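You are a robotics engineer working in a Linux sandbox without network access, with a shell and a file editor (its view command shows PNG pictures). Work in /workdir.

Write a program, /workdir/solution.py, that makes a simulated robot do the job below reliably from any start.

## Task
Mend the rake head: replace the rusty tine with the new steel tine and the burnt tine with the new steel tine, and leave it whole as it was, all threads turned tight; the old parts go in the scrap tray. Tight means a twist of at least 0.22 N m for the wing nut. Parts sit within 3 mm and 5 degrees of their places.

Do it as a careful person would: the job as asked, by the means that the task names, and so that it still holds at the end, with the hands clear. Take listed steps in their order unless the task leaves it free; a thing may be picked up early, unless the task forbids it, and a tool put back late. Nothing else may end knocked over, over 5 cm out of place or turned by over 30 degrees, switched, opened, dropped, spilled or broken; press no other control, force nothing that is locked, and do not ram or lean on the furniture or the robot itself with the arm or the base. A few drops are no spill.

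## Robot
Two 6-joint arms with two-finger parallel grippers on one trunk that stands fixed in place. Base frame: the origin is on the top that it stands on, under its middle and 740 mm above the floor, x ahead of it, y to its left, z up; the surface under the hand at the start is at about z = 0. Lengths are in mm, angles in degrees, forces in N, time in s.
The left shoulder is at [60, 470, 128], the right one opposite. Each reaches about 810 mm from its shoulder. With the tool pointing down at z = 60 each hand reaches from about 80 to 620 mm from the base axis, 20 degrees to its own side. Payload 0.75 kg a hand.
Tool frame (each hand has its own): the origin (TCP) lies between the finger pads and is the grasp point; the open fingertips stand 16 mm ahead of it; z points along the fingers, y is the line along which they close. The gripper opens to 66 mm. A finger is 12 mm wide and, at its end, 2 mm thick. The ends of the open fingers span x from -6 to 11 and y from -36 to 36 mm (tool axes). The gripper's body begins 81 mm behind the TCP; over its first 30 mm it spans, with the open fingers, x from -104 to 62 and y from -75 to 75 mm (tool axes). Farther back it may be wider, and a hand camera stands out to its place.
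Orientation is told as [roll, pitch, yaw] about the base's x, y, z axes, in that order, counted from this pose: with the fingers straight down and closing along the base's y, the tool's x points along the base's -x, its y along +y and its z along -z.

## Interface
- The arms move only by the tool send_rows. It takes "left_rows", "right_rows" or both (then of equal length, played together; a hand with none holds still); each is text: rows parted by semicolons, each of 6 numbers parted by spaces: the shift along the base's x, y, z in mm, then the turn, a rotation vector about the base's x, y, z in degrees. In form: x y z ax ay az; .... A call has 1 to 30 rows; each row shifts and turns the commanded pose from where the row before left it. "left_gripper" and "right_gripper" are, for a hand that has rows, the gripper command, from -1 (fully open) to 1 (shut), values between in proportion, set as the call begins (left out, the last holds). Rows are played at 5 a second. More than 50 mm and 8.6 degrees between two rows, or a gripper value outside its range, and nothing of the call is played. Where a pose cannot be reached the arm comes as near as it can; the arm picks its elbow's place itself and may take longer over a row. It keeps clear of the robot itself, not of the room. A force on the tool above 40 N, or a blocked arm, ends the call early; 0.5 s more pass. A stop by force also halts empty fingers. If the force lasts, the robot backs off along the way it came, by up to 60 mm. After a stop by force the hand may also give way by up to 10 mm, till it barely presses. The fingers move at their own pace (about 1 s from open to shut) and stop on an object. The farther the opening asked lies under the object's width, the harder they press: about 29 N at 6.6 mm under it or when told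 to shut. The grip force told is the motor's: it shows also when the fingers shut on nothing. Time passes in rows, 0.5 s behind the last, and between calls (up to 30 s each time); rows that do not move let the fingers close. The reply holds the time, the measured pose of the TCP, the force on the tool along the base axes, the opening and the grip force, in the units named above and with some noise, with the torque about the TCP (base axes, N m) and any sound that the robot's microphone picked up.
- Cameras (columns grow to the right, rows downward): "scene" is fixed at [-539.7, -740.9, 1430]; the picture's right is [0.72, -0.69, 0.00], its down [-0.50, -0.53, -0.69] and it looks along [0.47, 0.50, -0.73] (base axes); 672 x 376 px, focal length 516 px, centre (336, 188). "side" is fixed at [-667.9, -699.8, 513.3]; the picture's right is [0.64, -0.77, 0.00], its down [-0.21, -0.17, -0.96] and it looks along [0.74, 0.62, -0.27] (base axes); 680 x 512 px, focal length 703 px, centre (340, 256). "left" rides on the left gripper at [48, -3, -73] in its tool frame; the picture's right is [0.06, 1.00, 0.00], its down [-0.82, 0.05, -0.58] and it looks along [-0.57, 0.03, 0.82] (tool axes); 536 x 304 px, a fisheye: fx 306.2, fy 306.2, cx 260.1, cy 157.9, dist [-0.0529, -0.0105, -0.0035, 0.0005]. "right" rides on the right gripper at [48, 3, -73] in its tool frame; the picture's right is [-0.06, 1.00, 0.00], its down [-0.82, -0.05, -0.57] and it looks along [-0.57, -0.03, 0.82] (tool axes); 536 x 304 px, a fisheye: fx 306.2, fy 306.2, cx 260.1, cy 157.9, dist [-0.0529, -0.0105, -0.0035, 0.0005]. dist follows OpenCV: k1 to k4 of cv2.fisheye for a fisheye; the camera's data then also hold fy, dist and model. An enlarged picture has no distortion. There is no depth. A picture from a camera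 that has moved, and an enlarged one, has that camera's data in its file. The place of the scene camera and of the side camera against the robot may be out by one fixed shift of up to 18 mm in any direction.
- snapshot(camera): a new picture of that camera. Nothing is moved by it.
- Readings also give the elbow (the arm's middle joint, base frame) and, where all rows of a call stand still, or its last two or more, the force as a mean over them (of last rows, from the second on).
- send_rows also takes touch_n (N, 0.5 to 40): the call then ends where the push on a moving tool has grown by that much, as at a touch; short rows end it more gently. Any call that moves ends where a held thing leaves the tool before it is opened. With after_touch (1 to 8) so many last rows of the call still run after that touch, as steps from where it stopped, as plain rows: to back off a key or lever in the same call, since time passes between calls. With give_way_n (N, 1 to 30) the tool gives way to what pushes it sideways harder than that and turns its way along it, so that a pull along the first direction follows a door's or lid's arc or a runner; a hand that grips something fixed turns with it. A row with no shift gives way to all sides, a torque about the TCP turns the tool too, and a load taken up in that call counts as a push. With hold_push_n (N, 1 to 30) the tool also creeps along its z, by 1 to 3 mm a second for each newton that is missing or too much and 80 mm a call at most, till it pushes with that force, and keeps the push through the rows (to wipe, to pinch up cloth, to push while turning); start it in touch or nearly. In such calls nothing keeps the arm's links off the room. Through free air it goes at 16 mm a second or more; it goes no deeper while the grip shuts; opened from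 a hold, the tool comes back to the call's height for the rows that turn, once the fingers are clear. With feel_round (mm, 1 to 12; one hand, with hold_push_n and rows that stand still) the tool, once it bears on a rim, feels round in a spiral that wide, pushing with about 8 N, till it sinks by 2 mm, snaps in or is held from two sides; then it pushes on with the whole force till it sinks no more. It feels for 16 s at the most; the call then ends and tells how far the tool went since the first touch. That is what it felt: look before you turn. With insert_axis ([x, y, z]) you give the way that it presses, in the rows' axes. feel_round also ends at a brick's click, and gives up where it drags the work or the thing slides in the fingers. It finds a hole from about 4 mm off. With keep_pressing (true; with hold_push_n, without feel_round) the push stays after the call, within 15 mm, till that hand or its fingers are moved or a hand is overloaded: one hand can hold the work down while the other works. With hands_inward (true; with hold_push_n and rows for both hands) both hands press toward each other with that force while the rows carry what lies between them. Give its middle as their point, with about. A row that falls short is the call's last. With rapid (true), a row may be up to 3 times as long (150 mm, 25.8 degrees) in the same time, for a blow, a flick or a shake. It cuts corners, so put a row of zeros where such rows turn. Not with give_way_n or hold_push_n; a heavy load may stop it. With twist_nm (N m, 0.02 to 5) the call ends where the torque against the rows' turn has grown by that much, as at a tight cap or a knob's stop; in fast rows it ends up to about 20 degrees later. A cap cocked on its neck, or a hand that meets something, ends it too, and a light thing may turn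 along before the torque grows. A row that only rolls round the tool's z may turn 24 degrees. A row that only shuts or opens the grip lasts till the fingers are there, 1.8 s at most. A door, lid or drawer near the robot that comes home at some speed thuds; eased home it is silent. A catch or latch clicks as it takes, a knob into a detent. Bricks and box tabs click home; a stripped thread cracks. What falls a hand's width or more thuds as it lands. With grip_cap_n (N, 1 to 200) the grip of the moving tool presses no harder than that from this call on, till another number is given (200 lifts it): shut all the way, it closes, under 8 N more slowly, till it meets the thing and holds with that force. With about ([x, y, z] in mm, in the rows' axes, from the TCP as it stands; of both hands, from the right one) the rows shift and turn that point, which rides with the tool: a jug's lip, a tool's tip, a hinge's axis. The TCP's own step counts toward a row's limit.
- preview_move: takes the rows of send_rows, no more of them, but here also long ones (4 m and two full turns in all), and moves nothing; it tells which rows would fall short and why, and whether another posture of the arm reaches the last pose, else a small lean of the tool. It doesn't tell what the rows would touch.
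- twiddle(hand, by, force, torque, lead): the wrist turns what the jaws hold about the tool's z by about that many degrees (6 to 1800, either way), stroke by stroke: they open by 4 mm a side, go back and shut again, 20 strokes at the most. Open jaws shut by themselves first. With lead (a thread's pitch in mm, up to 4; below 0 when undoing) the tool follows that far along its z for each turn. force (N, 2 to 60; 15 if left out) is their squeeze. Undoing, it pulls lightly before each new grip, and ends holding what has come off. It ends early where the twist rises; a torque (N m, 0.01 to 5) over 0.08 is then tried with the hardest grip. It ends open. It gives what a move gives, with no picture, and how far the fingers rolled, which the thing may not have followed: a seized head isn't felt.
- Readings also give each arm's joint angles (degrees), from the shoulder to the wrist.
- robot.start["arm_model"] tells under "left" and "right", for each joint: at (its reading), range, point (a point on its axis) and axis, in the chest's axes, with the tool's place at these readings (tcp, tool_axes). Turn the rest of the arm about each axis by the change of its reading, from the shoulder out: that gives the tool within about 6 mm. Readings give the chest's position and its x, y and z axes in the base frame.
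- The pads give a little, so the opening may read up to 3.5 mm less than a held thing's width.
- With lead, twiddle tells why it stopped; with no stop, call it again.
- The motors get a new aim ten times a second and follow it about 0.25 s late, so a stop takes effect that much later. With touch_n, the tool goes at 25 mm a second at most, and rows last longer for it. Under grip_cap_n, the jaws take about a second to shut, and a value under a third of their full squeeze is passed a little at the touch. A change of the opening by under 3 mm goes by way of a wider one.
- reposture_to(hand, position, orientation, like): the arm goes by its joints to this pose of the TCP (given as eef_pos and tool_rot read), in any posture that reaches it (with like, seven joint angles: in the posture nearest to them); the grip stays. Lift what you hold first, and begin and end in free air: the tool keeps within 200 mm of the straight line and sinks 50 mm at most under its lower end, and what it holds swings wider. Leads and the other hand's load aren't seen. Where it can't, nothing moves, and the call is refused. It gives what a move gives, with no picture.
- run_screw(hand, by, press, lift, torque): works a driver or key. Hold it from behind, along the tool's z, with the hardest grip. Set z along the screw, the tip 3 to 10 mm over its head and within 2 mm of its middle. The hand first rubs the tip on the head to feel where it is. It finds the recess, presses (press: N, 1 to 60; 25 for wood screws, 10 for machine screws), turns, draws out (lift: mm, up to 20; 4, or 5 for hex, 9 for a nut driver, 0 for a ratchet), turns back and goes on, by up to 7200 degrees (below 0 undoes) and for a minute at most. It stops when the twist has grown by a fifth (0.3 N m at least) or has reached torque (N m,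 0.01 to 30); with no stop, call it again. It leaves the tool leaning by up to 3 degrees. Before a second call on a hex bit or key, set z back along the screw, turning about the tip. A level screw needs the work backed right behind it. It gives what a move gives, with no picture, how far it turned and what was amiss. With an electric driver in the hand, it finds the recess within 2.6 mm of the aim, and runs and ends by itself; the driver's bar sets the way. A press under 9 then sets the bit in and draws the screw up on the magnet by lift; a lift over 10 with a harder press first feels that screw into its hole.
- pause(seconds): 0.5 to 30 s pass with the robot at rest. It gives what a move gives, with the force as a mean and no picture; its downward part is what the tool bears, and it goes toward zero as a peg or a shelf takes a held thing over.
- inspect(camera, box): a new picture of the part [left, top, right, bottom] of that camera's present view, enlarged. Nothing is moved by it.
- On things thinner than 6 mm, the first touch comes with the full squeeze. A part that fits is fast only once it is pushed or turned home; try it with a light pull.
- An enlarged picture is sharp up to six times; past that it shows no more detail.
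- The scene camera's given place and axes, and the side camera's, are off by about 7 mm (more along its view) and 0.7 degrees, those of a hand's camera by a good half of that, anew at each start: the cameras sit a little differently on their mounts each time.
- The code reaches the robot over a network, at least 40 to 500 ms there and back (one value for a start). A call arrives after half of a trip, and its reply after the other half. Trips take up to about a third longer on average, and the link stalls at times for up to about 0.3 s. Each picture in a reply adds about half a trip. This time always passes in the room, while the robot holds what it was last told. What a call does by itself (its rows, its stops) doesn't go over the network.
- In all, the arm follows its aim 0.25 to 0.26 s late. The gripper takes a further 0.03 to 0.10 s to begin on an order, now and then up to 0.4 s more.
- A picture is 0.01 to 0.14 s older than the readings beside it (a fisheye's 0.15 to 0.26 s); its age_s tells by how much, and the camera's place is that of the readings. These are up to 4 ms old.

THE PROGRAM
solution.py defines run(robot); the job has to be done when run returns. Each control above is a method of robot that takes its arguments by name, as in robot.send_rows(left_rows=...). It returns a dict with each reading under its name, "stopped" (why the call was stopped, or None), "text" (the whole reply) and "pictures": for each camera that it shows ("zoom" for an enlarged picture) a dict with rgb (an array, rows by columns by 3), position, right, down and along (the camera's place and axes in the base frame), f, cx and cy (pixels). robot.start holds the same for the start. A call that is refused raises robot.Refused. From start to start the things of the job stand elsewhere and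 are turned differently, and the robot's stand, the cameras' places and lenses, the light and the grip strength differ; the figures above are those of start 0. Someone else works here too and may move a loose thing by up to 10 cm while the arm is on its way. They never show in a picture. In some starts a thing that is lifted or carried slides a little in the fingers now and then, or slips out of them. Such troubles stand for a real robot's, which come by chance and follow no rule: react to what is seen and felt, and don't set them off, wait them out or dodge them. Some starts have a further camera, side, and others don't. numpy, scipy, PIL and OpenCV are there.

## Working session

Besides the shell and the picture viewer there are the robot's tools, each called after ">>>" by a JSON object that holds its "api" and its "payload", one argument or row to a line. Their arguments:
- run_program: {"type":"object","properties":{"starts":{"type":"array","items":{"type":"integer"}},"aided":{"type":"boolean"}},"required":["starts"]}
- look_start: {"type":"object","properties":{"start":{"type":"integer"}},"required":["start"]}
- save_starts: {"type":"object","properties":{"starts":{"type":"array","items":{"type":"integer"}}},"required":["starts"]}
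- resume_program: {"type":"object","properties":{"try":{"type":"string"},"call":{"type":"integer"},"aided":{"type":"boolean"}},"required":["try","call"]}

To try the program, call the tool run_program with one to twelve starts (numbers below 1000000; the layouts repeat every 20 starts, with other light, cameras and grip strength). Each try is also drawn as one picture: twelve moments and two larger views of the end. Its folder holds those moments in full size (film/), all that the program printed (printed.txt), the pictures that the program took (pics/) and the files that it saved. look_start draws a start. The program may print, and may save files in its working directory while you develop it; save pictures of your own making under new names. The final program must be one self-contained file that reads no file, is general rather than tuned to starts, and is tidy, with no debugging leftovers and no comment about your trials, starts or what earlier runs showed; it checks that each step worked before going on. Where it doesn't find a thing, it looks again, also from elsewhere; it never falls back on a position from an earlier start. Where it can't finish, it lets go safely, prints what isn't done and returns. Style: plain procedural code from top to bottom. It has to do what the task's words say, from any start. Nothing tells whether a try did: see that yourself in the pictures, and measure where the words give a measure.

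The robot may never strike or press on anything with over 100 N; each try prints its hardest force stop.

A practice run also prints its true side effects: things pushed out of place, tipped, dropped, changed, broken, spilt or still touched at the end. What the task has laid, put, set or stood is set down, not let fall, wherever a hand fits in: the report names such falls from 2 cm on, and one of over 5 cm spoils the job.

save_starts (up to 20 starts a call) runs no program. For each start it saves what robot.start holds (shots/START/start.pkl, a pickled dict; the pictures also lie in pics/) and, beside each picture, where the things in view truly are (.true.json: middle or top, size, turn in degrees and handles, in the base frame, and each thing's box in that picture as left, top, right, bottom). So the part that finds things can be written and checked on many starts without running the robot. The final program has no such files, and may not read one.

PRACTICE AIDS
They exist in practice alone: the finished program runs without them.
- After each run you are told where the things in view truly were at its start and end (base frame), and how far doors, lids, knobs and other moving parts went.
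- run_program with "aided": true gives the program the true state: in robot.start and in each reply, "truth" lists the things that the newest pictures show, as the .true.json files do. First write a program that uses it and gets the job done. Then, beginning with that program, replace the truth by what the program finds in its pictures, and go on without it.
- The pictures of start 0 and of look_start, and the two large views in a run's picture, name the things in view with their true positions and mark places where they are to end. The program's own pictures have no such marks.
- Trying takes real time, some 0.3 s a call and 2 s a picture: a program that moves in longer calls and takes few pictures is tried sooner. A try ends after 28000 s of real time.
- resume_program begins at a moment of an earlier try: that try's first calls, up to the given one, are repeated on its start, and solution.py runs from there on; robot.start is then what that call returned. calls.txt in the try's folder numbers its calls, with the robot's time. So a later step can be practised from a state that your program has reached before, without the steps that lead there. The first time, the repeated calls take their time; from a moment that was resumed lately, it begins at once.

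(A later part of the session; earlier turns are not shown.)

```bash
cd /workdir; wc -l src/*.py; cat src/a_base.py src/a_shapes.py
```

```text
   88 src/a_base.py
  122 src/a_shapes.py
  194 src/b_model.py
  395 src/c_sight.py
  257 src/d_move.py
  207 src/e_bearings.py
  252 src/f_nuts.py
  154 src/g_strip.py
  286 src/h_tines.py
  100 src/y_run.py
 2055 total
"""Mends the rake head: wing nuts off, keeper strip off, two tines changed, strip on, nuts tight.

Lengths are in mm, angles in degrees, poses are 4 x 4 matrices in the base frame. One Kalman filter
holds the errors of the joint readings, the cameras' mounts and the poses of all things. It is fed
by the edges that the hand cameras see, and every move is made in its corrected coordinates.
"""
from contextlib import suppress

import cv2
import numpy as np
from scipy.linalg import block_diag
from scipy.ndimage import gaussian_filter1d
from scipy.spatial.transform import Rotation

HANDS = ('left', 'right')
JOINTS = [0, 1, 3, 4, 5, 6]
RAD = np.pi / 180
UP = np.array([0., 0., 1.])
DOWN = np.diag([-1., 1., -1.])

WORLD = {}  # the robot, its last reading, and the filter's state and covariance
ARM = {}    # for each hand: its model, angles, commanded pose and friction
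THING = {}  # for each thing: its shape, what carries it, its pose on that, its slot in the state


# ---------------------------------------------------------------- geometry

def rot(vector):
    return cv2.Rodrigues(np.asarray(vector, float) * RAD)[0]


def rotvec(rotation):
    return Rotation.from_matrix(rotation).as_rotvec(degrees=True)


def frame(position=(0, 0, 0), rotation=np.eye(3)):
    pose = np.eye(4)
    pose[:3, :3], pose[:3, 3] = rotation, position
    return pose


def apply(pose, points):
    return np.asarray(points, float) @ pose[:3, :3].T + pose[:3, 3]


def inverse(pose):
    return frame(-pose[:3, 3] @ pose[:3, :3], pose[:3, :3].T)


def skew(v):
    return np.array([[0, -v[2], v[1]], [v[2], 0, -v[0]], [-v[1], v[0], 0]])


def norm(vectors):
    return np.linalg.norm(vectors, axis=-1)


def unit(vectors):
    return vectors / (norm(vectors)[..., None] + 1e-9)


def squared_up(rotation):
    u, _, v = np.linalg.svd(rotation)
    return u @ v


def yaw_of(pose):
    """The heading of a pose, read from its y axis so that it suits things and hands alike."""
    return np.arctan2(-pose[0, 1], pose[1, 1]) / RAD


def tilt_of(pose):
    return np.arccos(np.clip(pose[2, 2], -1, 1)) / RAD


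def upright(position, yaw=0.):
    return frame(position, rot(UP * yaw))


def raised(pose, height):
    return frame(UP * height) @ pose


def gap(pose, goal):
    """The shift and the turn that lead from a pose to a goal."""
    return np.r_[goal[:3, 3] - pose[:3, 3], rotvec(goal[:3, :3] @ pose[:3, :3].T)]


# ---------------------------------------------------------------- the shapes of the things

TABLE, GREEN, TAN, BROWN, RED, PINK, UNKNOWN = range(7)
CHROMA = np.array([[-.22, .22], [-.38, -.2], [.2, -.42], [.42, -.5], [.75, -.05], [.36, 0], [0, 0]])  # log R/G, log B/G

STUDS = (-160, 0, 160)
TINE_HOLES = range(-180, 181, 40)
BEAM_TOP, STRIP_SEAT, NUT_SEAT, STUD_TOP = 108, 120, 134, 148
TINE_LENGTH, HEAD_HEIGHT = 97, 12
TRAY_FLOOR = 4
STRIP_HEIGHT, PITCH = 14, 1.25


def outline(corners, spacing, *more):
    """Samples (point, direction, and whatever more is given) along a line of corners."""
    rows = []
    for a, b in zip(np.array(corners[:-1], float), np.array(corners[1:], float)):
        count = max(1, round(norm(b - a) / spacing))
        rows += [[*a + (b - a) * (i + .5) / count, *unit(b - a), *more] for i in range(count)]
    return rows


def rectangle(x0, x1, y0, y1, z):
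    return [(x0, y0, z), (x0, y1, z), (x1, y1, z), (x1, y0, z), (x0, y0, z)]


def lathe(profile, rims):
    """The contour of a turned part, from its (radius, height) profile and the corners that show as rims.

    A sample shows while the cosine between its facing and the way to the eye is within its two bounds.
    """
    rows = []
    for i, ((r0, z0), (r1, z1)) in enumerate(zip(profile, profile[1:])):
        for angle in np.arange(0, 360, 10):
            turn = rot(UP * angle)
            facing = turn @ unit(np.array([z0 - z1, 0., r1 - r0]))
            rows += outline([turn @ (r0, 0, z0), turn @ (r1, 0, z1)], 1.5, *facing, -.07, .07)
            rows += [[*turn @ (profile[k][0], 0, profile[k][1]), *turn[:, 1], *facing, 0, 1]
                     for k in (i, i + 1) if rims.get(k) in (i, 'both')]
    return rows


def wings(profile, half):
    """The contour of two flat wings along y, from their (radius, height) profile and half thickness."""
    rows = []
    for side in (-1, 1):
        for x in (-half, half):
            rows += outline([(x, side * r, z) for r, z in profile], 1.2, np.sign(x), 0, 0, 0, 1)
        for (r0, z0), (r1, z1) in zip(profile, profile[1:]):
            corners = [(-half, side * r0, z0), (-half, side * r1, z1), (half, side * r1, z1), (half, side * r0, z0)]
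            rows += outline(corners + corners[:1], 1.5, *unit(np.array([0., side * (z0 - z1), r1 - r0])), .1, 1)
    return rows


def mirrored(boxes):
    return [box for k, x0, x1, y0, y1, z0, z1 in boxes
            for box in ((k, x0, x1, y0, y1, z0, z1), (k, x0, x1, -y1, -y0, z0, z1))]


def shape(boxes, contour=(), **more):
    """Boxes are (colour, x0, x1, y0, y1, z0, z1); those of a known colour give edges. A shape may also have

    patches: flat faces (colour, x0, x1, y0, y1, z) by which it is told from afar;
    shows: the score from which it counts as seen;  grip: the opening that is read while it is held;
    rests: its poses when it lies along y on a level surface.
    """
    edges, hull = [], []
    for colour, x0, x1, y0, y1, z0, z1 in boxes:
        if colour != UNKNOWN:
            posts = [[(x, y, z0), (x, y, z1)] for x in (x0, x1) for y in (y0, y1)]
            for corners in posts + [rectangle(x0, x1, y0, y1, z) for z in (z0, z1)]:
                edges += outline(corners, 3.5, 0)
        hull += [(x, y, z) for x in np.linspace(x0, x1, 2 + int(x1 - x0) // 20)
                 for y in np.linspace(y0, y1, 2 + int(y1 - y0) // 20) for z in np.linspace(z0, z1, 2 + int(z1 - z0) // 30)]
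    return dict(more, boxes=np.array(boxes, float), edges=np.array(edges), hull=np.array(hull), contour=np.array(contour))


STAND = shape([(BROWN, -45, 45, -250, 250, 0, 12), (BROWN, 45, 154, -25, 25, 0, 12),
               (UNKNOWN, 126, 156, -27, 27, 12, 100)]
              + mirrored([(BROWN, -34.6, 34.6, 197.4, 235.3, 12, 80), (BROWN, -34.6, -21, 197.4, 235.3, 80, 99.6),
                          (BROWN, 21, 34.6, 197.4, 235.3, 80, 99.6), (BROWN, -21, 21, 221, 235.3, 80, 99.6)]),
              patches=[(GREEN, -15, 15, -205, 205, NUT_SEAT), (GREEN, 20, 150, -13, 13, 102)], shows=.45)
RAKE = shape([(TAN, -20, 20, -220, 220, 80, BEAM_TOP), (UNKNOWN, 20, 152, -14, 14, 80, BEAM_TOP)]
             + [(UNKNOWN, -4, 4, y - 4, y + 4, BEAM_TOP, STUD_TOP) for y in STUDS]
             + [(UNKNOWN, -6.5, 6.5, y - 6.5, y + 6.5, BEAM_TOP, STRIP_SEAT - .1) for y in TINE_HOLES]
             + [(UNKNOWN, -4, 4, y - 4, y + 4, 23, 80) for y in TINE_HOLES])
STRIP = shape([(GREEN, -15, 15, -205, 205, 0, STRIP_HEIGHT)], patches=[(GREEN, -15, 15, -205, 205, 10)], shows=.6)
STRIP_END = shape([(GREEN, -15, 15, -45, 160, 0, STRIP_HEIGHT)], grip=29)
BLOCK = shape([(BROWN, -45, 45, -50, 50, 0, 70)], patches=[(BROWN, -50, 50, -52, 52, 35)], shows=.64)
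TRAY = shape(mirrored([(UNKNOWN, -73, 73, 73, 78, 0, 30)]) + [(UNKNOWN, x, x + 5, -78, 78, 0, 30) for x in (-73, 68)],
             patches=[(RED, -76, 76, -80, 80, 16)], shows=.55)
HAND = shape([(UNKNOWN, -104, 62, -75, 75, -125, -81)])
TRUNK = shape([(UNKNOWN, -46, 46, -46, 46, 0, 75), (UNKNOWN, -25, 25, -25, 25, 75, 700)]
              + mirrored([(UNKNOWN, -45, 165, 365, 575, 0, 70), (UNKNOWN, -10, 130, 400, 540, 70, 250)]))
NUT = shape([(UNKNOWN, -8.5, 8.5, -8.5, 8.5, 0, 11), (UNKNOWN, -2.2, 2.2, -20, 20, 2, 21)],
            lathe([(4.6, 10.7), (8.1, 10.4), (8.4, 9.7), (8.4, 0)], {0: 0, 1: 0, 3: 2})
            + wings([(6.5, 10.7), (12.1, 20), (17, 21), (20, 17.6), (19.6, 10.8), (14, 3.8), (8.3, 2.2)], 2.15),
            shows=.42, grip=37.3,
            rests=[upright((0, 0, 0), yaw) @ rest for yaw in (0, 180, 25, 205, -25, 155) for rest in (
                frame(), frame((-10, 0, 12.5), rot((0, 120, 0))),
                *[frame((-10, 0, 8.4), rot((0, 90, 0)) @ rot(UP * roll)) for roll in (-18, 18)])])
TINE = shape([(UNKNOWN, -6.5, 6.5, -6.5, 6.5, -HEAD_HEIGHT, 0), (UNKNOWN, -3.5, 3.5, -3.5, 3.5, -TINE_LENGTH, -HEAD_HEIGHT)],
             lathe([(5.5, 0), (6.5, -1), (6.5, -12)], {0: 0, 2: 1}) + lathe([(3.5, -22), (3.5, -81), (1.2, -97)], {2: 1}),
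             shows=.36, grip=11.5,
             rests=[upright((0, 0, 0), yaw) @ frame((0, y, 7), rot((-87.5, 0, 0))) for y in (43, 35, 51) for yaw in (0, 180)])
STRIP_HOLE = shape([], lathe([(4.6, 0), (6, 0)], {0: 0}), shows=.42)
BEAM_HOLE = shape([], lathe([(4, 0), (6, 0)], {0: 0}), shows=.42)
STUD = shape([], lathe([(2.8, 0), (2.9, 0), (4, -1.5), (4, -14)], {0: 0}), shows=.42)


def fingers(opening):
    """The fingers as stepped boxes, and the outline of their dark tips with the step in brightness across it."""
    rows, y = [], opening / 2 - .19
    for side in (-1, 1):
        for corners, spacing in (([(7.5, y, 16), (0, y, 16.1)], .5), ([(-1.8, y + .2, 14.1), (-12.26, y + 3.2, -14)], 2),
                                 ([(12.8, y + 10.7, -4), (9, y + 3.85, 13.7)], 2)):
            rows += outline([(x, side * across, z) for x, across, z in corners], spacing, -side * .5)
    steps = [(UNKNOWN, -1.5 - .37 * b, 9 + .215 * b, y - .5 + .1 * a, y + 3.5 + .39 * b, 16.5 - b, 16.5 - a)
             for a, b in ((0, 4), (4, 10), (10, 18), (18, 28), (28, 40), (40, 52), (52, 64))]
    return shape(mirrored(steps + [(UNKNOWN, -30, 29, y + 2, y + 36, -81, -47)]), tips=np.array(rows))
```

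```bash
cd /workdir; cat src/b_model.py src/c_sight.py
```

```text
# ---------------------------------------------------------------- the arms and the filter

JOINT_OFFSET = [1.5, 1.5, 1.5, 2.5, 2.5, 4]  # spread of each reading's fixed error
JOINT_FLEX = [0, .8, .8, .4, .5, 0]          # ... of its error under the arm's weight
JOINT_DRIFT = [.1, .12, .15, .2, .2, .25]    # ... of what changes from posture to posture
JOINT_PLAY = [.1, .05, .05, .1, .1, .15]     # ... of what changes with the way it last turned

# The friction model of an arm: each joint's dead band, its fixed sag, its sag under weight, and a drift in height.
FRICTION_GUESS = [.27, .7, .45, .12, .25, .25] + [0, -.1, .3, 0, -1.3, .3] + [0] * 6 + [0]
FRICTION_SPREAD = [.08, .2, .2, .06, .1, .1] + [.1, .3, .3, .1, .6, .3] + [0, .5, .5, .3, 1, 0] + [3]
FRICTION_DRIFT = [.005] * 6 + [.02, .03, .03, .02, .04, .04] + [0] * 6 + [.35]


def kinematics(hand, angles):
    """The tool's pose at these angles, and the twist that one degree of each joint gives."""
    arm, pose, twists = ARM[hand], np.eye(4), []
    for axis, point, angle in zip(arm['axes'], arm['points'], angles - arm['zero']):
        direction, turn = pose[:3, :3] @ axis, rot(axis * angle)
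        twists.append([*skew(apply(pose, point)) @ direction * RAD, *direction])
        pose = pose @ frame(point - turn @ point, turn)
    return pose @ arm['tool'], np.array(twists).T


def jacobian(twists, point):
    return np.vstack([twists[:3] - skew(point) @ twists[3:] * RAD, twists[3:]])


def angles_for(hand, goal, angles):
    """The joint angles near the given ones that put the tool at the goal, or None."""
    for _ in range(25):
        pose, twists = kinematics(hand, angles)
        error = gap(pose, goal)
        if np.abs(error).max() < .005:
            return angles
        step = np.linalg.lstsq(jacobian(twists, pose[:3, 3]), error, rcond=None)[0]
        angles = angles + step * min(1, 15 / np.abs(step).max())
    return None


def levers(hand, angles):
    """How hard the hand's weight turns each joint, as a share of the most it can."""
    pose, twists = kinematics(hand, angles)
    return jacobian(twists, apply(pose, (0, 0, -100)))[2] / RAD / 500


def misreading(hand, angles):
    """The matrix that turns an arm's part of the state into the errors of its joint readings."""
    return np.hstack([np.eye(6), np.eye(6), np.diag(levers(hand, angles)), np.diag(ARM[hand]['heading'])])


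def joint_errors(hand, angles):
    return misreading(hand, angles) @ WORLD['state'][ARM[hand]['slot']]


def new_slot(spread):
    start = len(WORLD['state'])
    WORLD['state'] = np.r_[WORLD['state'], np.zeros(len(spread))]
    WORLD['cov'] = block_diag(WORLD['cov'], np.diag(np.square(spread)))
    return np.arange(start, start + len(spread))


def note(name, form, on, pose, spread=0):
    """Notes a thing afresh at a pose on its carrier (None: the table), known to within a spread."""
    slot = THING[name]['slot'] if name in THING else new_slot(np.zeros(6))
    WORLD['state'][slot] = WORLD['cov'][slot] = WORLD['cov'][:, slot] = 0
    THING[name] = dict(shape=form, on=on, pose=pose, slot=slot)
    loosen(name, spread)


def loosen(name, spread):
    slot = THING[name]['slot']
    WORLD['cov'][slot, slot] += np.square(spread)


def unsettle(hand, millimetres):
    """Makes the filter less sure of where a hand truly is."""
    slot = ARM[hand]['slot'][:6]
    WORLD['cov'][slot, slot] += np.square(JOINT_DRIFT) * millimetres ** 2


def put(name, on, pose):
    """Notes a known thing on a carrier, at a pose in the base frame."""
    note(name, THING[name]['shape'], on, inverse(pose_of(on)) @ pose)


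def lose(name):
    """Notes that a thing has to be searched for, beginning where it was last."""
    put(name, None, pose_of(name))
    THING[name]['lost'] = True


def whereabouts(name):
    return 'lost' if 'lost' in THING[name] else THING[name]['on'] or 'table'


def locate(name):
    """The true pose of a hand or a thing, and the twist that each number of the state gives it."""
    state = WORLD['state']
    if name is None:
        return np.eye(4), np.zeros((6, len(state)))
    if name in HANDS:
        arm, effect = ARM[name], np.zeros((6, len(state)))
        matrix = misreading(name, arm['angles'])
        pose, twists = kinematics(name, arm['angles'] + matrix @ state[arm['slot']])
        effect[:, arm['slot']] = twists @ matrix
        return pose, effect
    thing = THING[name]
    pose, effect = locate(thing['on'])
    offset = state[thing['slot']]
    pose = pose @ thing['pose'] @ frame(offset[:3], rot(offset[3:]))
    turn = pose[:3, :3]
    effect[:, thing['slot']] += np.block([[turn, skew(pose[:3, 3]) @ turn * RAD], [0 * turn, turn]])
    return pose, effect


def pose_of(name):
    return locate(name)[0]


def memory():
    """All that the filter believes now, for recall."""
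    return WORLD['state'].copy(), WORLD['cov'].copy(), {name: dict(thing) for name, thing in THING.items()}


def recall(belief):
    WORLD['state'], WORLD['cov'] = belief[0].copy(), belief[1].copy()
    THING.clear()
    THING.update({name: dict(thing) for name, thing in belief[2].items()})


def set_read_pose(hand, pose, guess):
    """Takes in a new reading of a tool's pose; the farther it went, the less its drift is known."""
    arm = ARM[hand]
    angles = angles_for(hand, pose, guess)
    angles = guess if angles is None else angles
    moved = angles - arm['angles']
    arm['heading'] = np.clip(arm['heading'] + moved / .15, -1, 1)
    kept, slot = np.exp(-norm(moved * [1, 1, 1, .5, .5, .1]) / 60), arm['slot'][:6]
    WORLD['state'][slot] *= kept
    WORLD['cov'][slot] *= kept
    WORLD['cov'][:, slot] *= kept
    WORLD['cov'][slot, slot] += (1 - kept ** 2) * np.square(JOINT_DRIFT)
    arm['angles'] = angles


def read_pose(reading, hand):
    turn = Rotation.from_euler('xyz', reading[hand + '_tool_rot'], degrees=True).as_matrix()
    return frame(reading[hand + '_eef_pos'], turn @ DOWN)


def camera_pose(picture):
    return frame(picture['position'], squared_up(np.column_stack([picture[k] for k in ('right', 'down', 'along')])))


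def reading_of(hand, name):
    return WORLD['reading'][hand + '_' + name]


def gripping(hand):
    return reading_of(hand, 'grasp_force') > 3


def take_reading(reading):
    WORLD['reading'] = reading
    for hand in HANDS:
        set_read_pose(hand, read_pose(reading, hand), np.array(reading_of(hand, 'joint angles'))[JOINTS])
        THING[hand + ' fingers']['shape'] = fingers(reading_of(hand, 'gripper_width'))


def set_up(robot):
    start = robot.start
    WORLD.update(robot=robot, reading=start, state=np.zeros(0), cov=np.zeros((0, 0)))
    ARM.clear()
    THING.clear()
    chest = frame(start['chest position'], squared_up(np.transpose(start['chest axes'])))
    for hand in HANDS:
        model, pose, picture = start['arm_model'][hand], read_pose(start, hand), start['pictures'][hand]
        axes, points, zero, limits = (np.array(model[k], float)[JOINTS] for k in ('axis', 'point', 'at', 'range'))
        ARM[hand] = dict(
            axes=unit(axes) @ chest[:3, :3].T, points=apply(chest, points), zero=zero, limits=limits,
            tool=chest @ frame(model['tcp'], squared_up(np.transpose(model['tool_axes']))),
            angles=zero, heading=np.zeros(6), lens=lens_of(picture), mount=inverse(pose) @ camera_pose(picture),
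            friction=np.array(FRICTION_GUESS, float), friction_cov=np.diag(np.square(FRICTION_SPREAD)),
            command=frame(pose[:3, 3] + UP * 3, DOWN) if tilt_of(pose) > 176 and abs(yaw_of(pose)) < 2 else pose, eased=False,
            slot=new_slot(JOINT_DRIFT + JOINT_OFFSET + JOINT_FLEX + JOINT_PLAY))
        mount = ARM[hand]['mount']
        note(hand + ' mount', shape([]), hand, frame(mount[:3, 3]), [4, 4, 6, .5, .5, .5])
        note(hand + ' camera', shape([]), hand + ' mount', frame(rotation=mount[:3, :3]))
        note(hand + ' body', HAND, hand, frame())
        note(hand + ' fingers', fingers(66), hand, frame())
    note('trunk', TRUNK, None, frame())
    take_reading(start)


# ---------------------------------------------------------------- pictures

def lens_of(picture):
    return dict(f=picture['f'], centre=np.array([picture['cx'], picture['cy']]) - .5, dist=picture.get('dist'),
                size=np.array(picture['rgb'].shape[1::-1]))


def fisheye(angle, k):
    s = angle * angle
    return 1 + s * (k[0] + s * (k[1] + s * (k[2] + s * k[3])))


def project(view, points):
    q = apply(inverse(view['pose']), points)
    if view['dist'] is None:
        scale = 1 / np.maximum(q[..., 2], 1e-3)
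    else:
        radius = norm(q[..., :2]) + 1e-9
        angle = np.arctan2(radius, q[..., 2])
        scale = np.where(angle < 1.35, angle * fisheye(angle, view['dist']), 100) / radius
    return q[..., :2] * (scale * view['f'])[..., None] + view['centre']


def rays(view, pixels):
    plane = (pixels - view['centre']) / view['f']
    if view['dist'] is not None:
        radius = angle = norm(plane) + 1e-9
        for _ in range(6):
            angle = np.minimum(radius / fisheye(angle, view['dist']), 1.5)
        plane = plane * (np.tan(angle) / radius)[..., None]
    return unit(np.concatenate([plane, np.ones_like(plane[..., :1])], -1)) @ view['pose'][:3, :3].T


def sample(image, pixels):
    """The image at a two-dimensional array of pixel places; zero outside of it."""
    return cv2.remap(image, np.clip(pixels, -9, 9999).astype(np.float32), None, cv2.INTER_LINEAR)


def chroma(rgb):
    level = np.log(rgb + 6)
    return level[..., ::2] - level[..., 1:2]


def features(rgb):
    return np.concatenate([np.log(rgb.mean(-1, keepdims=True) + 20), chroma(rgb)], -1)


def view_of(hand, picture):
    set_read_pose(hand, camera_pose(picture) @ inverse(ARM[hand]['mount']), ARM[hand]['angles'])
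    return dict(lens_of(picture), hand=hand, rgb=picture['rgb'].astype(np.float32), pose=pose_of(hand + ' camera'))


def take(hand, around=None, width=170):
    """A new picture from a hand: the whole view, or so many pixels round a point, enlarged."""
    if around is None:
        return view_of(hand, WORLD['robot'].snapshot(camera=hand)['pictures'][hand])
    lens = dict(ARM[hand]['lens'], pose=pose_of(hand + ' camera'))
    corner = np.clip(project(lens, around) - width / 2, 0, lens['size'] - width).astype(int).tolist()
    box = corner + [corner[0] + width, corner[1] + width]
    return view_of(hand, WORLD['robot'].inspect(camera=hand, box=box)['pictures']['zoom'])


# ---------------------------------------------------------------- fitting the shapes to their edges

def solids(leave_out=()):
    """The boxes of the things, each lot with the transform that leads into its frame."""
    return {name: (inverse(pose_of(name)), thing['shape']['boxes'])
            for name, thing in THING.items() if len(thing['shape']['boxes']) and name not in leave_out and 'lost' not in thing}


def cast(bodies, origin, directions):
    """How far each ray goes among the bodies, the colour that it meets, and whether that faces up."""
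    reach = np.where(directions[:, 2] < -1e-3, -origin[2] / np.minimum(directions[:, 2], -1e-3), np.inf)
    colour, level = np.where(reach < 900, TABLE, UNKNOWN), np.ones(len(reach), bool)
    for into, boxes in bodies:
        local = (directions @ into[:3, :3].T + 1e-9)[:, None]
        low, high = ((boxes[:, k::2] - apply(into, origin)) / local for k in (1, 2))
        faces, leave = np.minimum(low, high), np.maximum(low, high).min(-1)
        hits = np.where((leave > faces.max(-1)) & (faces.max(-1) > 0), faces.max(-1), np.inf)
        nearer, box = hits.min(1) < reach, hits.argmin(1)
        colour = np.where(nearer, boxes[box, 0].astype(int), colour)
        level = np.where(nearer, faces[np.arange(len(box)), box].argmax(-1) == 2, level)
        reach = np.minimum(reach, hits.min(1))
    return reach, colour, level


def visible_edges(view, name, bodies):
    """The edge samples of a thing that should show, with the change of colour expected across each.

    Side faces take on the colour of what is near them, so they count against the table only.
    """
    pose, eye = pose_of(name), view['pose'][:3, 3]
    edges = THING[name]['shape'].get('tips', THING[name]['shape']['edges'])
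    local, along, brightness = edges[:, :3], edges[:, 3:6] @ pose[:3, :3].T, edges[:, 6]
    points = apply(pose, local)
    pixels, distance = project(view, points), norm(points - eye)
    tangent = project(view, points + along / 2) - pixels
    keep = (pixels > 4).all(1) & (pixels < view['size'] - 5).all(1) & (norm(tangent) > .1 * view['f'] / distance)
    local, points, pixels, distance, brightness, tangent = (
        a[keep] for a in (local, points, pixels, distance, brightness, unit(tangent)))
    normal = tangent[:, ::-1] * [1, -1]
    others = [body for other, body in bodies.items() if other != name]
    by_colour = brightness == 0
    keep = cast(others, eye, unit(points - eye))[0] > distance - .5
    keep &= ~by_colour | (cast(bodies.values(), eye, unit(points - eye))[0] > distance - .3)
    _, (far_a, a, b, far_b), level = zip(*(cast(bodies.values(), eye, rays(view, pixels + normal * s)) for s in (-3, -.3, .3, 3)))
    keep &= ~by_colour | ((a != b) & (a != UNKNOWN) & (b != UNKNOWN) & (a == far_a) & (b == far_b)
                          & ((a == TABLE) | (b == TABLE) | (level[1] & level[2])))
    change = np.column_stack([brightness, (CHROMA[b] - CHROMA[a]) * by_colour[:, None]])
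    return [a[keep] for a in (local, pixels, tangent, normal, change)]


def match_edges(view, pixels, tangent, normal, change, reach):
    """Where each edge really lies, sought along its normal, and whether it was found."""
    steps = np.arange(-np.ceil(reach.max()) - 5, np.ceil(reach.max()) + 5.1, .5)
    line = pixels[:, None] + steps[None, :, None] * normal[:, None]
    profile = sum(sample(view['rgb'], line + k * tangent[:, None]) for k in (-1, 0, 1)) / 3
    smooth = gaussian_filter1d(profile, 1.5, axis=1)
    feature = features(smooth)
    rise, way = feature[:, 8:] - feature[:, :-8], unit(change)
    strength = (rise * way[:, None]).sum(-1) - .7 * np.abs(np.cross(rise, way[:, None])[..., 0])
    strength = strength / norm(change)[:, None]
    score = np.tanh(strength) * np.exp(-.3 * (steps[4:-4] / reach[:, None]) ** 2)
    best = np.where(np.abs(steps[4:-4]) <= reach[:, None], score, -1).argmax(1).clip(2, len(steps) - 11)
    rows = np.arange(len(best))
    window = profile[rows[:, None], best[:, None] + np.arange(-2, 11)]
    a, b = window[:, :2].mean(1), window[:, -2:].mean(1)
    by_colour = change[:, 0] == 0
    axis = unit(np.where(by_colour[:, None], unit(b) - unit(a), b - a))
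    contrast = ((b - a) * axis).sum(1)
    share = (((window - a[:, None]) * axis[:, None]).sum(-1) / np.maximum(contrast, 1e-3)[:, None]).clip(-.1, 1.1)
    offset = steps[best + 4] + (.5 - share.mean(1)) * 6.5
    found = (strength[rows, best] > .3) & (contrast > 4) & (~by_colour | (np.minimum(a.max(1), b.max(1)) > 35))
    return pixels + normal * offset[:, None], found


def linearise(view, name, local, normal):
    """The pixels of a thing's points, and how each number of the state moves them along the normals."""
    view['pose'], camera_effect = locate(view['hand'] + ' camera')
    pose, effect = locate(name)
    points = apply(pose, local)
    pixels = project(view, points)
    slope = np.column_stack([((project(view, points + step / 100) - pixels) * normal).sum(1) * 100
                             for step in np.eye(3)])
    return pixels, np.hstack([slope, np.cross(points, slope) * RAD]) @ (effect - camera_effect), norm(slope)


def gain(slopes, weights):
    """The Kalman gain for measurements with these slopes and weights."""
    cov = WORLD['cov']
    return np.linalg.solve(np.eye(len(cov)) + cov @ ((slopes.T * weights) @ slopes), cov) @ (slopes.T * weights)


def learn(slopes, errors, weights):
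    factor = gain(slopes, weights)
    cov = WORLD['cov'] - factor @ slopes @ WORLD['cov']
    WORLD.update(state=WORLD['state'] + factor @ errors, cov=(cov + cov.T) / 2)


def fit(view, names, needed=()):
    """Fits the named things to a picture. It is undone unless the needed ones were seen well.

    The errors along one edge go together, so the filter is told to grow less sure than their number suggests.
    """
    prior, share = WORLD['state'].copy(), {}
    for narrowing in (1, .6, .35, .2, .1, 0):
        view['pose'], bodies, matches = pose_of(view['hand'] + ' camera'), solids([view['hand'] + ' body', 'trunk']), {}
        for name in names:
            local, pixels, tangent, normal, change = visible_edges(view, name, bodies)
            if len(local) >= 8:
                slopes = linearise(view, name, local, normal)[1]
                spread = np.sqrt(((slopes @ WORLD['cov']) * slopes).sum(1).clip(0))
                reach = 3 + narrowing * np.minimum(3 * spread, 45)
                seen, found = match_edges(view, pixels, tangent, normal, change, reach)
                matches[name] = local, normal, seen, found, reach
        for softness in (2, 3, 4, 6) if matches else ():
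            parts = []
            for name, (local, normal, seen, found, reach) in matches.items():
                pixels, slopes, scale = linearise(view, name, local, normal)
                error, noise = ((seen - pixels) * normal).sum(1), np.hypot(.4, .15 * scale)
                width = np.maximum(reach / softness, 2 * noise)
                parts.append((slopes, error, found / (1 + (error / width) ** 2) ** 2 / (.4 * noise * width)))
                share[name] = np.mean(found & (np.abs(error) < 2 * noise))
            slopes, errors, weights = (np.concatenate(part) for part in zip(*parts))
            WORLD['state'] = prior + gain(slopes, weights) @ (errors + slopes @ (WORLD['state'] - prior))
    view.update(share=share, matches=matches)
    good = bool(matches) and all(name in matches and share[name] > .45 for name in needed)
    if good:
        learn(slopes, 0 * errors, weights / 12)
    else:
        WORLD['state'] = prior
    view['pose'] = pose_of(view['hand'] + ' camera')
    return good


def beside_fingers(view):
    """1 where a picture is clear of the hand's own fingers, else 0."""
    grid = np.stack(np.meshgrid(*[np.arange(1.5, size, 4) for size in view['size']]), -1)
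    reach, colour, _ = cast([solids()[view['hand'] + ' fingers']], view['pose'][:3, 3], rays(view, grid.reshape(-1, 2)))
    clear = ((colour != UNKNOWN) | (reach > 150)).reshape(grid.shape[:2]).astype(np.float32)
    return cv2.resize(cv2.erode(clear, np.ones((3, 3))), view['size'].tolist())


def pinpoint(view, form, start, spread, floor):
    """How well a small part's contour meets a picture, and at which pose within a spread round a start.

    Whatever of it is below the floor is taken as hidden.
    """
    contour, spread = form['contour'], np.array(spread, float)
    eye, draw = view['pose'][:3, 3], np.random.default_rng(0)
    scale = view['f'] / norm(start[:3, 3] - eye)
    clear = 1 if gripping(view['hand']) else beside_fingers(view)[..., None]
    mean, width, shown = np.zeros(6), np.eye(6), 0.
    for blur in np.geomspace(.55 * scale, 1, 7).clip(1):
        image = features(cv2.GaussianBlur(view['rgb'], None, blur))
        slopes = [cv2.Sobel(image, -1, *way) * clear * blur / 8 for way in ((1, 0), (0, 1))]
        pose = start @ frame((mean * spread)[:3], rot((mean * spread)[3:]))
        points = apply(pose, contour[:, :3])
        facing = (contour[:, 6:9] @ pose[:3, :3].T * unit(eye - points)).sum(1)
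        pixels = project(view, points)
        tangent = project(view, points + contour[:, 3:6] @ pose[:3, :3].T / 2) - pixels
        keep = (facing > contour[:, 9]) & (facing < contour[:, 10]) & (points[:, 2] > floor)
        keep &= (pixels > 2).all(1) & (pixels < view['size'] - 3).all(1)
        if keep.sum() < 12:
            return 0., start
        weight, (tx, ty) = norm(tangent[keep]), unit(tangent[keep]).T[..., None]
        trials = mean + draw.normal(size=(1200, 6)) @ width.T
        turns = Rotation.from_rotvec((trials * spread)[:, 3:], degrees=True).as_matrix()
        places = project(view, apply(start, contour[keep, :3] @ turns.swapaxes(1, 2) + (trials * spread)[:, None, :3]))
        gx, gy = (sample(slope, places) for slope in slopes)
        strength = (norm(gx * ty - gy * tx) - norm(gx * tx + gy * ty)).clip(0)
        scores = strength / (strength + .04) @ weight / weight.sum()
        best = np.argsort(.002 * (trials ** 2).sum(1) - scores)[:40]
        width = np.linalg.cholesky(1.2 * np.cov(trials[best].T) + .1 * width @ width.T)
        mean, shown = trials[best].mean(0), scores[best].mean()
    return shown, start @ frame((mean * spread)[:3], rot((mean * spread)[3:]))


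def spot(view, form, guesses, spread, floor=-1, enough=.52):
    """The pose at which a picture shows a small part, sought from one guess after another; or None."""
    score, pose = form['shows'], None
    for guess in guesses:
        score, pose = max((score, pose), pinpoint(view, form, guess, spread, floor), key=lambda trial: trial[0])
        if score > enough:
            break
    return pose


def see(view, name, guesses, spread, floor=-1, enough=.52):
    """Spots a part and notes it where it shows, on the same carrier; returns whether it does."""
    pose = spot(view, THING[name]['shape'], guesses, spread, floor, enough)
    if pose is not None:
        put(name, THING[name]['on'], pose)
    return pose is not None


def confirm(view, name, point, seen, depth=np.inf):
    """Tells the filter where a point of a thing shows: well across the line of sight, to within a depth along it."""
    pose, effect = locate(name)
    axes = np.linalg.svd([seen - view['pose'][:3, 3]])[2]
    error = axes @ (seen - apply(pose, point))
    unsettle(view['hand'], .7 * norm(error[1:]))
    learn(axes @ jacobian(effect - locate(view['hand'] + ' camera')[1], seen)[:3], error, 1 / np.square([depth, .2, .2]))
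    view['pose'] = pose_of(view['hand'] + ' camera')


def anchor(view, name, form, point, floor=-1):
    """Spots a stud, a hole or a head at a point of a thing and tells the filter; returns whether it shows."""
    pose = spot(view, form, [pose_of(name) @ frame(point)], [2.5, 2.5, 0, 0, 0, 0], floor)
    if pose is not None:
        confirm(view, name, point, pose[:3, 3])
    return pose is not None


def look(hand, needed=()):
    """Takes a picture and fits the wooden parts and the open fingers; view['good'] tells if the needed ones showed."""
    view, names = take(hand), [name for name in solids() if len(THING[name]['shape']['edges'])]
    view['good'] = fit(view, names + [hand + ' fingers'] * (not gripping(hand)), needed)
    return view


# ---------------------------------------------------------------- finding things from afar

def colour_map(view, colour):
    """1 where a picture has the colour, -1 where it has another, 0 where it is too dark or the fingers hide it."""
    rgb = cv2.GaussianBlur(view['rgb'], None, 1)
    nearest = norm(chroma(rgb)[:, :, None] - CHROMA).argmin(-1)
    same = np.isin(nearest, {BROWN: [TAN, BROWN], RED: [RED, PINK]}.get(colour, colour))
    return np.where(rgb.max(-1) < 45, 0, 2 * same - 1).astype(np.float32) * beside_fingers(view)


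def share_in(view, colour, points):
    """The share of these points that have a colour, of those that show."""
    evidence = sample(colour_map(view, colour), project(view, points)[None])
    return (evidence > .5).sum() / max((np.abs(evidence) > .5).sum(), len(points) / 5)


def oddities(view):
    """Where something small stands out from a plain, level surface, and which way it is longest."""
    plain = cv2.medianBlur(view['rgb'].astype(np.uint8), 31).astype(np.float32)
    odd = norm(features(cv2.GaussianBlur(view['rgb'], None, 1)) - features(plain)) > .2
    pixels, eye = np.argwhere(odd)[:, ::-1], view['pose'][:3, 3]
    directions = rays(view, pixels)
    reach, colour, level = cast(solids([view['hand'] + ' body']).values(), eye, directions)
    odd[odd] = (colour != UNKNOWN) & level
    labels = cv2.connectedComponents(cv2.dilate(odd.astype(np.uint8), np.ones((5, 5))))[1][tuple(pixels.T[::-1])]
    for label in np.unique(labels[labels > 0]):
        part = (labels == label) & (colour != UNKNOWN) & level
        height = np.median(eye[2] + reach[part] * directions[part, 2])
        points = eye + directions[part] * ((height + 6 - eye[2]) / directions[part, 2:])
        middle = points.mean(0)
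        if 60 < part.sum() * (norm(middle - eye) / view['f']) ** 2 < 2500 and part.sum() > 8:
            _, sizes, axes = np.linalg.svd(points - middle, full_matrices=False)
            yield upright((*middle[:2], height), np.arctan2(-axes[0, 0], axes[0, 1]) / RAD), 3.5 * sizes[0] / part.sum() ** .5


def table_grid(height, step):
    x, y = np.meshgrid(np.arange(0, 600, step), np.arange(-700, 700, step), indexing='ij')
    return np.stack([x, y, np.full(x.shape, float(height))], -1)


def distance_to(bodies, points):
    """How far each point is from the nearest of the bodies."""
    least = np.full(points.shape[:-1], np.inf)
    for into, boxes in bodies:
        local = apply(into, points)[..., None, :]
        least = np.minimum(least, norm(np.maximum(boxes[:, 1::2] - local, local - boxes[:, 2::2]).clip(0)).min(-1))
    return least


def search(view, name, form, yaws, step=4):
    """The upright pose on the table at which a shape's patches best meet a picture's colours, or None."""
    places = table_grid(0, step)
    scores = np.zeros((len(yaws), *places.shape[:2]), np.float32)
    others = solids([n for n in THING if carrier_of(n) in (name, *HANDS)])
    for weight, (colour, x0, x1, y0, y1, height) in zip((1, .25), form['patches']):
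        evidence = sample(colour_map(view, colour), project(view, table_grid(height, step)))
        half = int(np.hypot(max(-x0, x1), max(-y0, y1)) + 20) // step
        cells = np.stack(np.meshgrid(*[np.arange(-half, half + 1) * step] * 2, [0], indexing='ij'), -1)[:, :, 0]
        for score, yaw in zip(scores, yaws):
            local = cells @ rot(UP * yaw)
            outside = np.maximum(np.array([x0, y0]) - local[..., :2], local[..., :2] - [x1, y1]).max(-1)
            inner, ring = outside < 0, (outside > step) & (outside < 18)
            kernel = (inner / inner.sum() - .7 * ring / ring.sum()).astype(np.float32)
            score += weight * cv2.filter2D(evidence, -1, kernel, borderType=cv2.BORDER_CONSTANT)
    scores[:, distance_to(others.values(), places) < 25] = -1
    turn, i, j = np.unravel_index(scores.argmax(), scores.shape)
    return upright(places[i, j], yaws[turn]) if scores.max() > form['shows'] else None


def carrier_of(name):
    """The hand or the thing on the table that a thing rests on in the end."""
    return name if name in HANDS or THING[name]['on'] is None else carrier_of(THING[name]['on'])


def sighted(view, name, seen):
    """Tells the filter that a picture shows a thing at about this place and heading."""
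    pose, effect = locate(name)
    slopes = jacobian(effect - locate(view['hand'] + ' camera')[1], pose[:3, 3])[[0, 1, 5]]
    learn(slopes, gap(pose, seen)[[0, 1, 5]], 1 / np.square([6, 6, 2]))
    view['pose'] = pose_of(view['hand'] + ' camera')


def find_fingers(view):
    """Finds where a camera really sits on its hand, from the dark tips of the fingers; returns whether they show."""
    before, name, slot = memory(), view['hand'] + ' fingers', THING[view['hand'] + ' mount']['slot'][:3]
    local, _, _, normal, change = visible_edges(view, name, {})
    grid = np.meshgrid(np.arange(-14, 14, .8), np.arange(-14, 14, .8), np.arange(-24, 24, 2))
    shifts = np.stack(grid, -1).reshape(-1, 3) @ ARM[view['hand']]['mount'][:3, :3].T
    pixels = project(view, apply(pose_of(name), local - shifts[:, None]))
    level = features(cv2.GaussianBlur(view['rgb'], None, 1))[..., 0]
    rise = (sample(level, pixels + 2 * normal) - sample(level, pixels - 2 * normal)) / change[:, 0]
    learn(np.eye(len(WORLD['state']))[slot], shifts[np.tanh(rise).mean(1).argmax()], np.full(3, 2.))
    if fit(view, [name], [name]) and view['share'][name] > .75:
        return True
    recall(before)
    return False


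def best_fit(view, names, guesses):
    """Fits things from each of several guesses at the first one's pose; keeps the best, if any is good."""
    before = memory()
    score, belief = .6, before
    for guess in guesses:
        sighted(view, names[0], guess)
        if fit(view, names, names[:1]) and view['share'][names[0]] > score:
            score, belief = view['share'][names[0]], memory()
        recall(before)
        if score > .88:
            break
    recall(belief)
    view['pose'] = pose_of(view['hand'] + ' camera')
    return belief is not before
```

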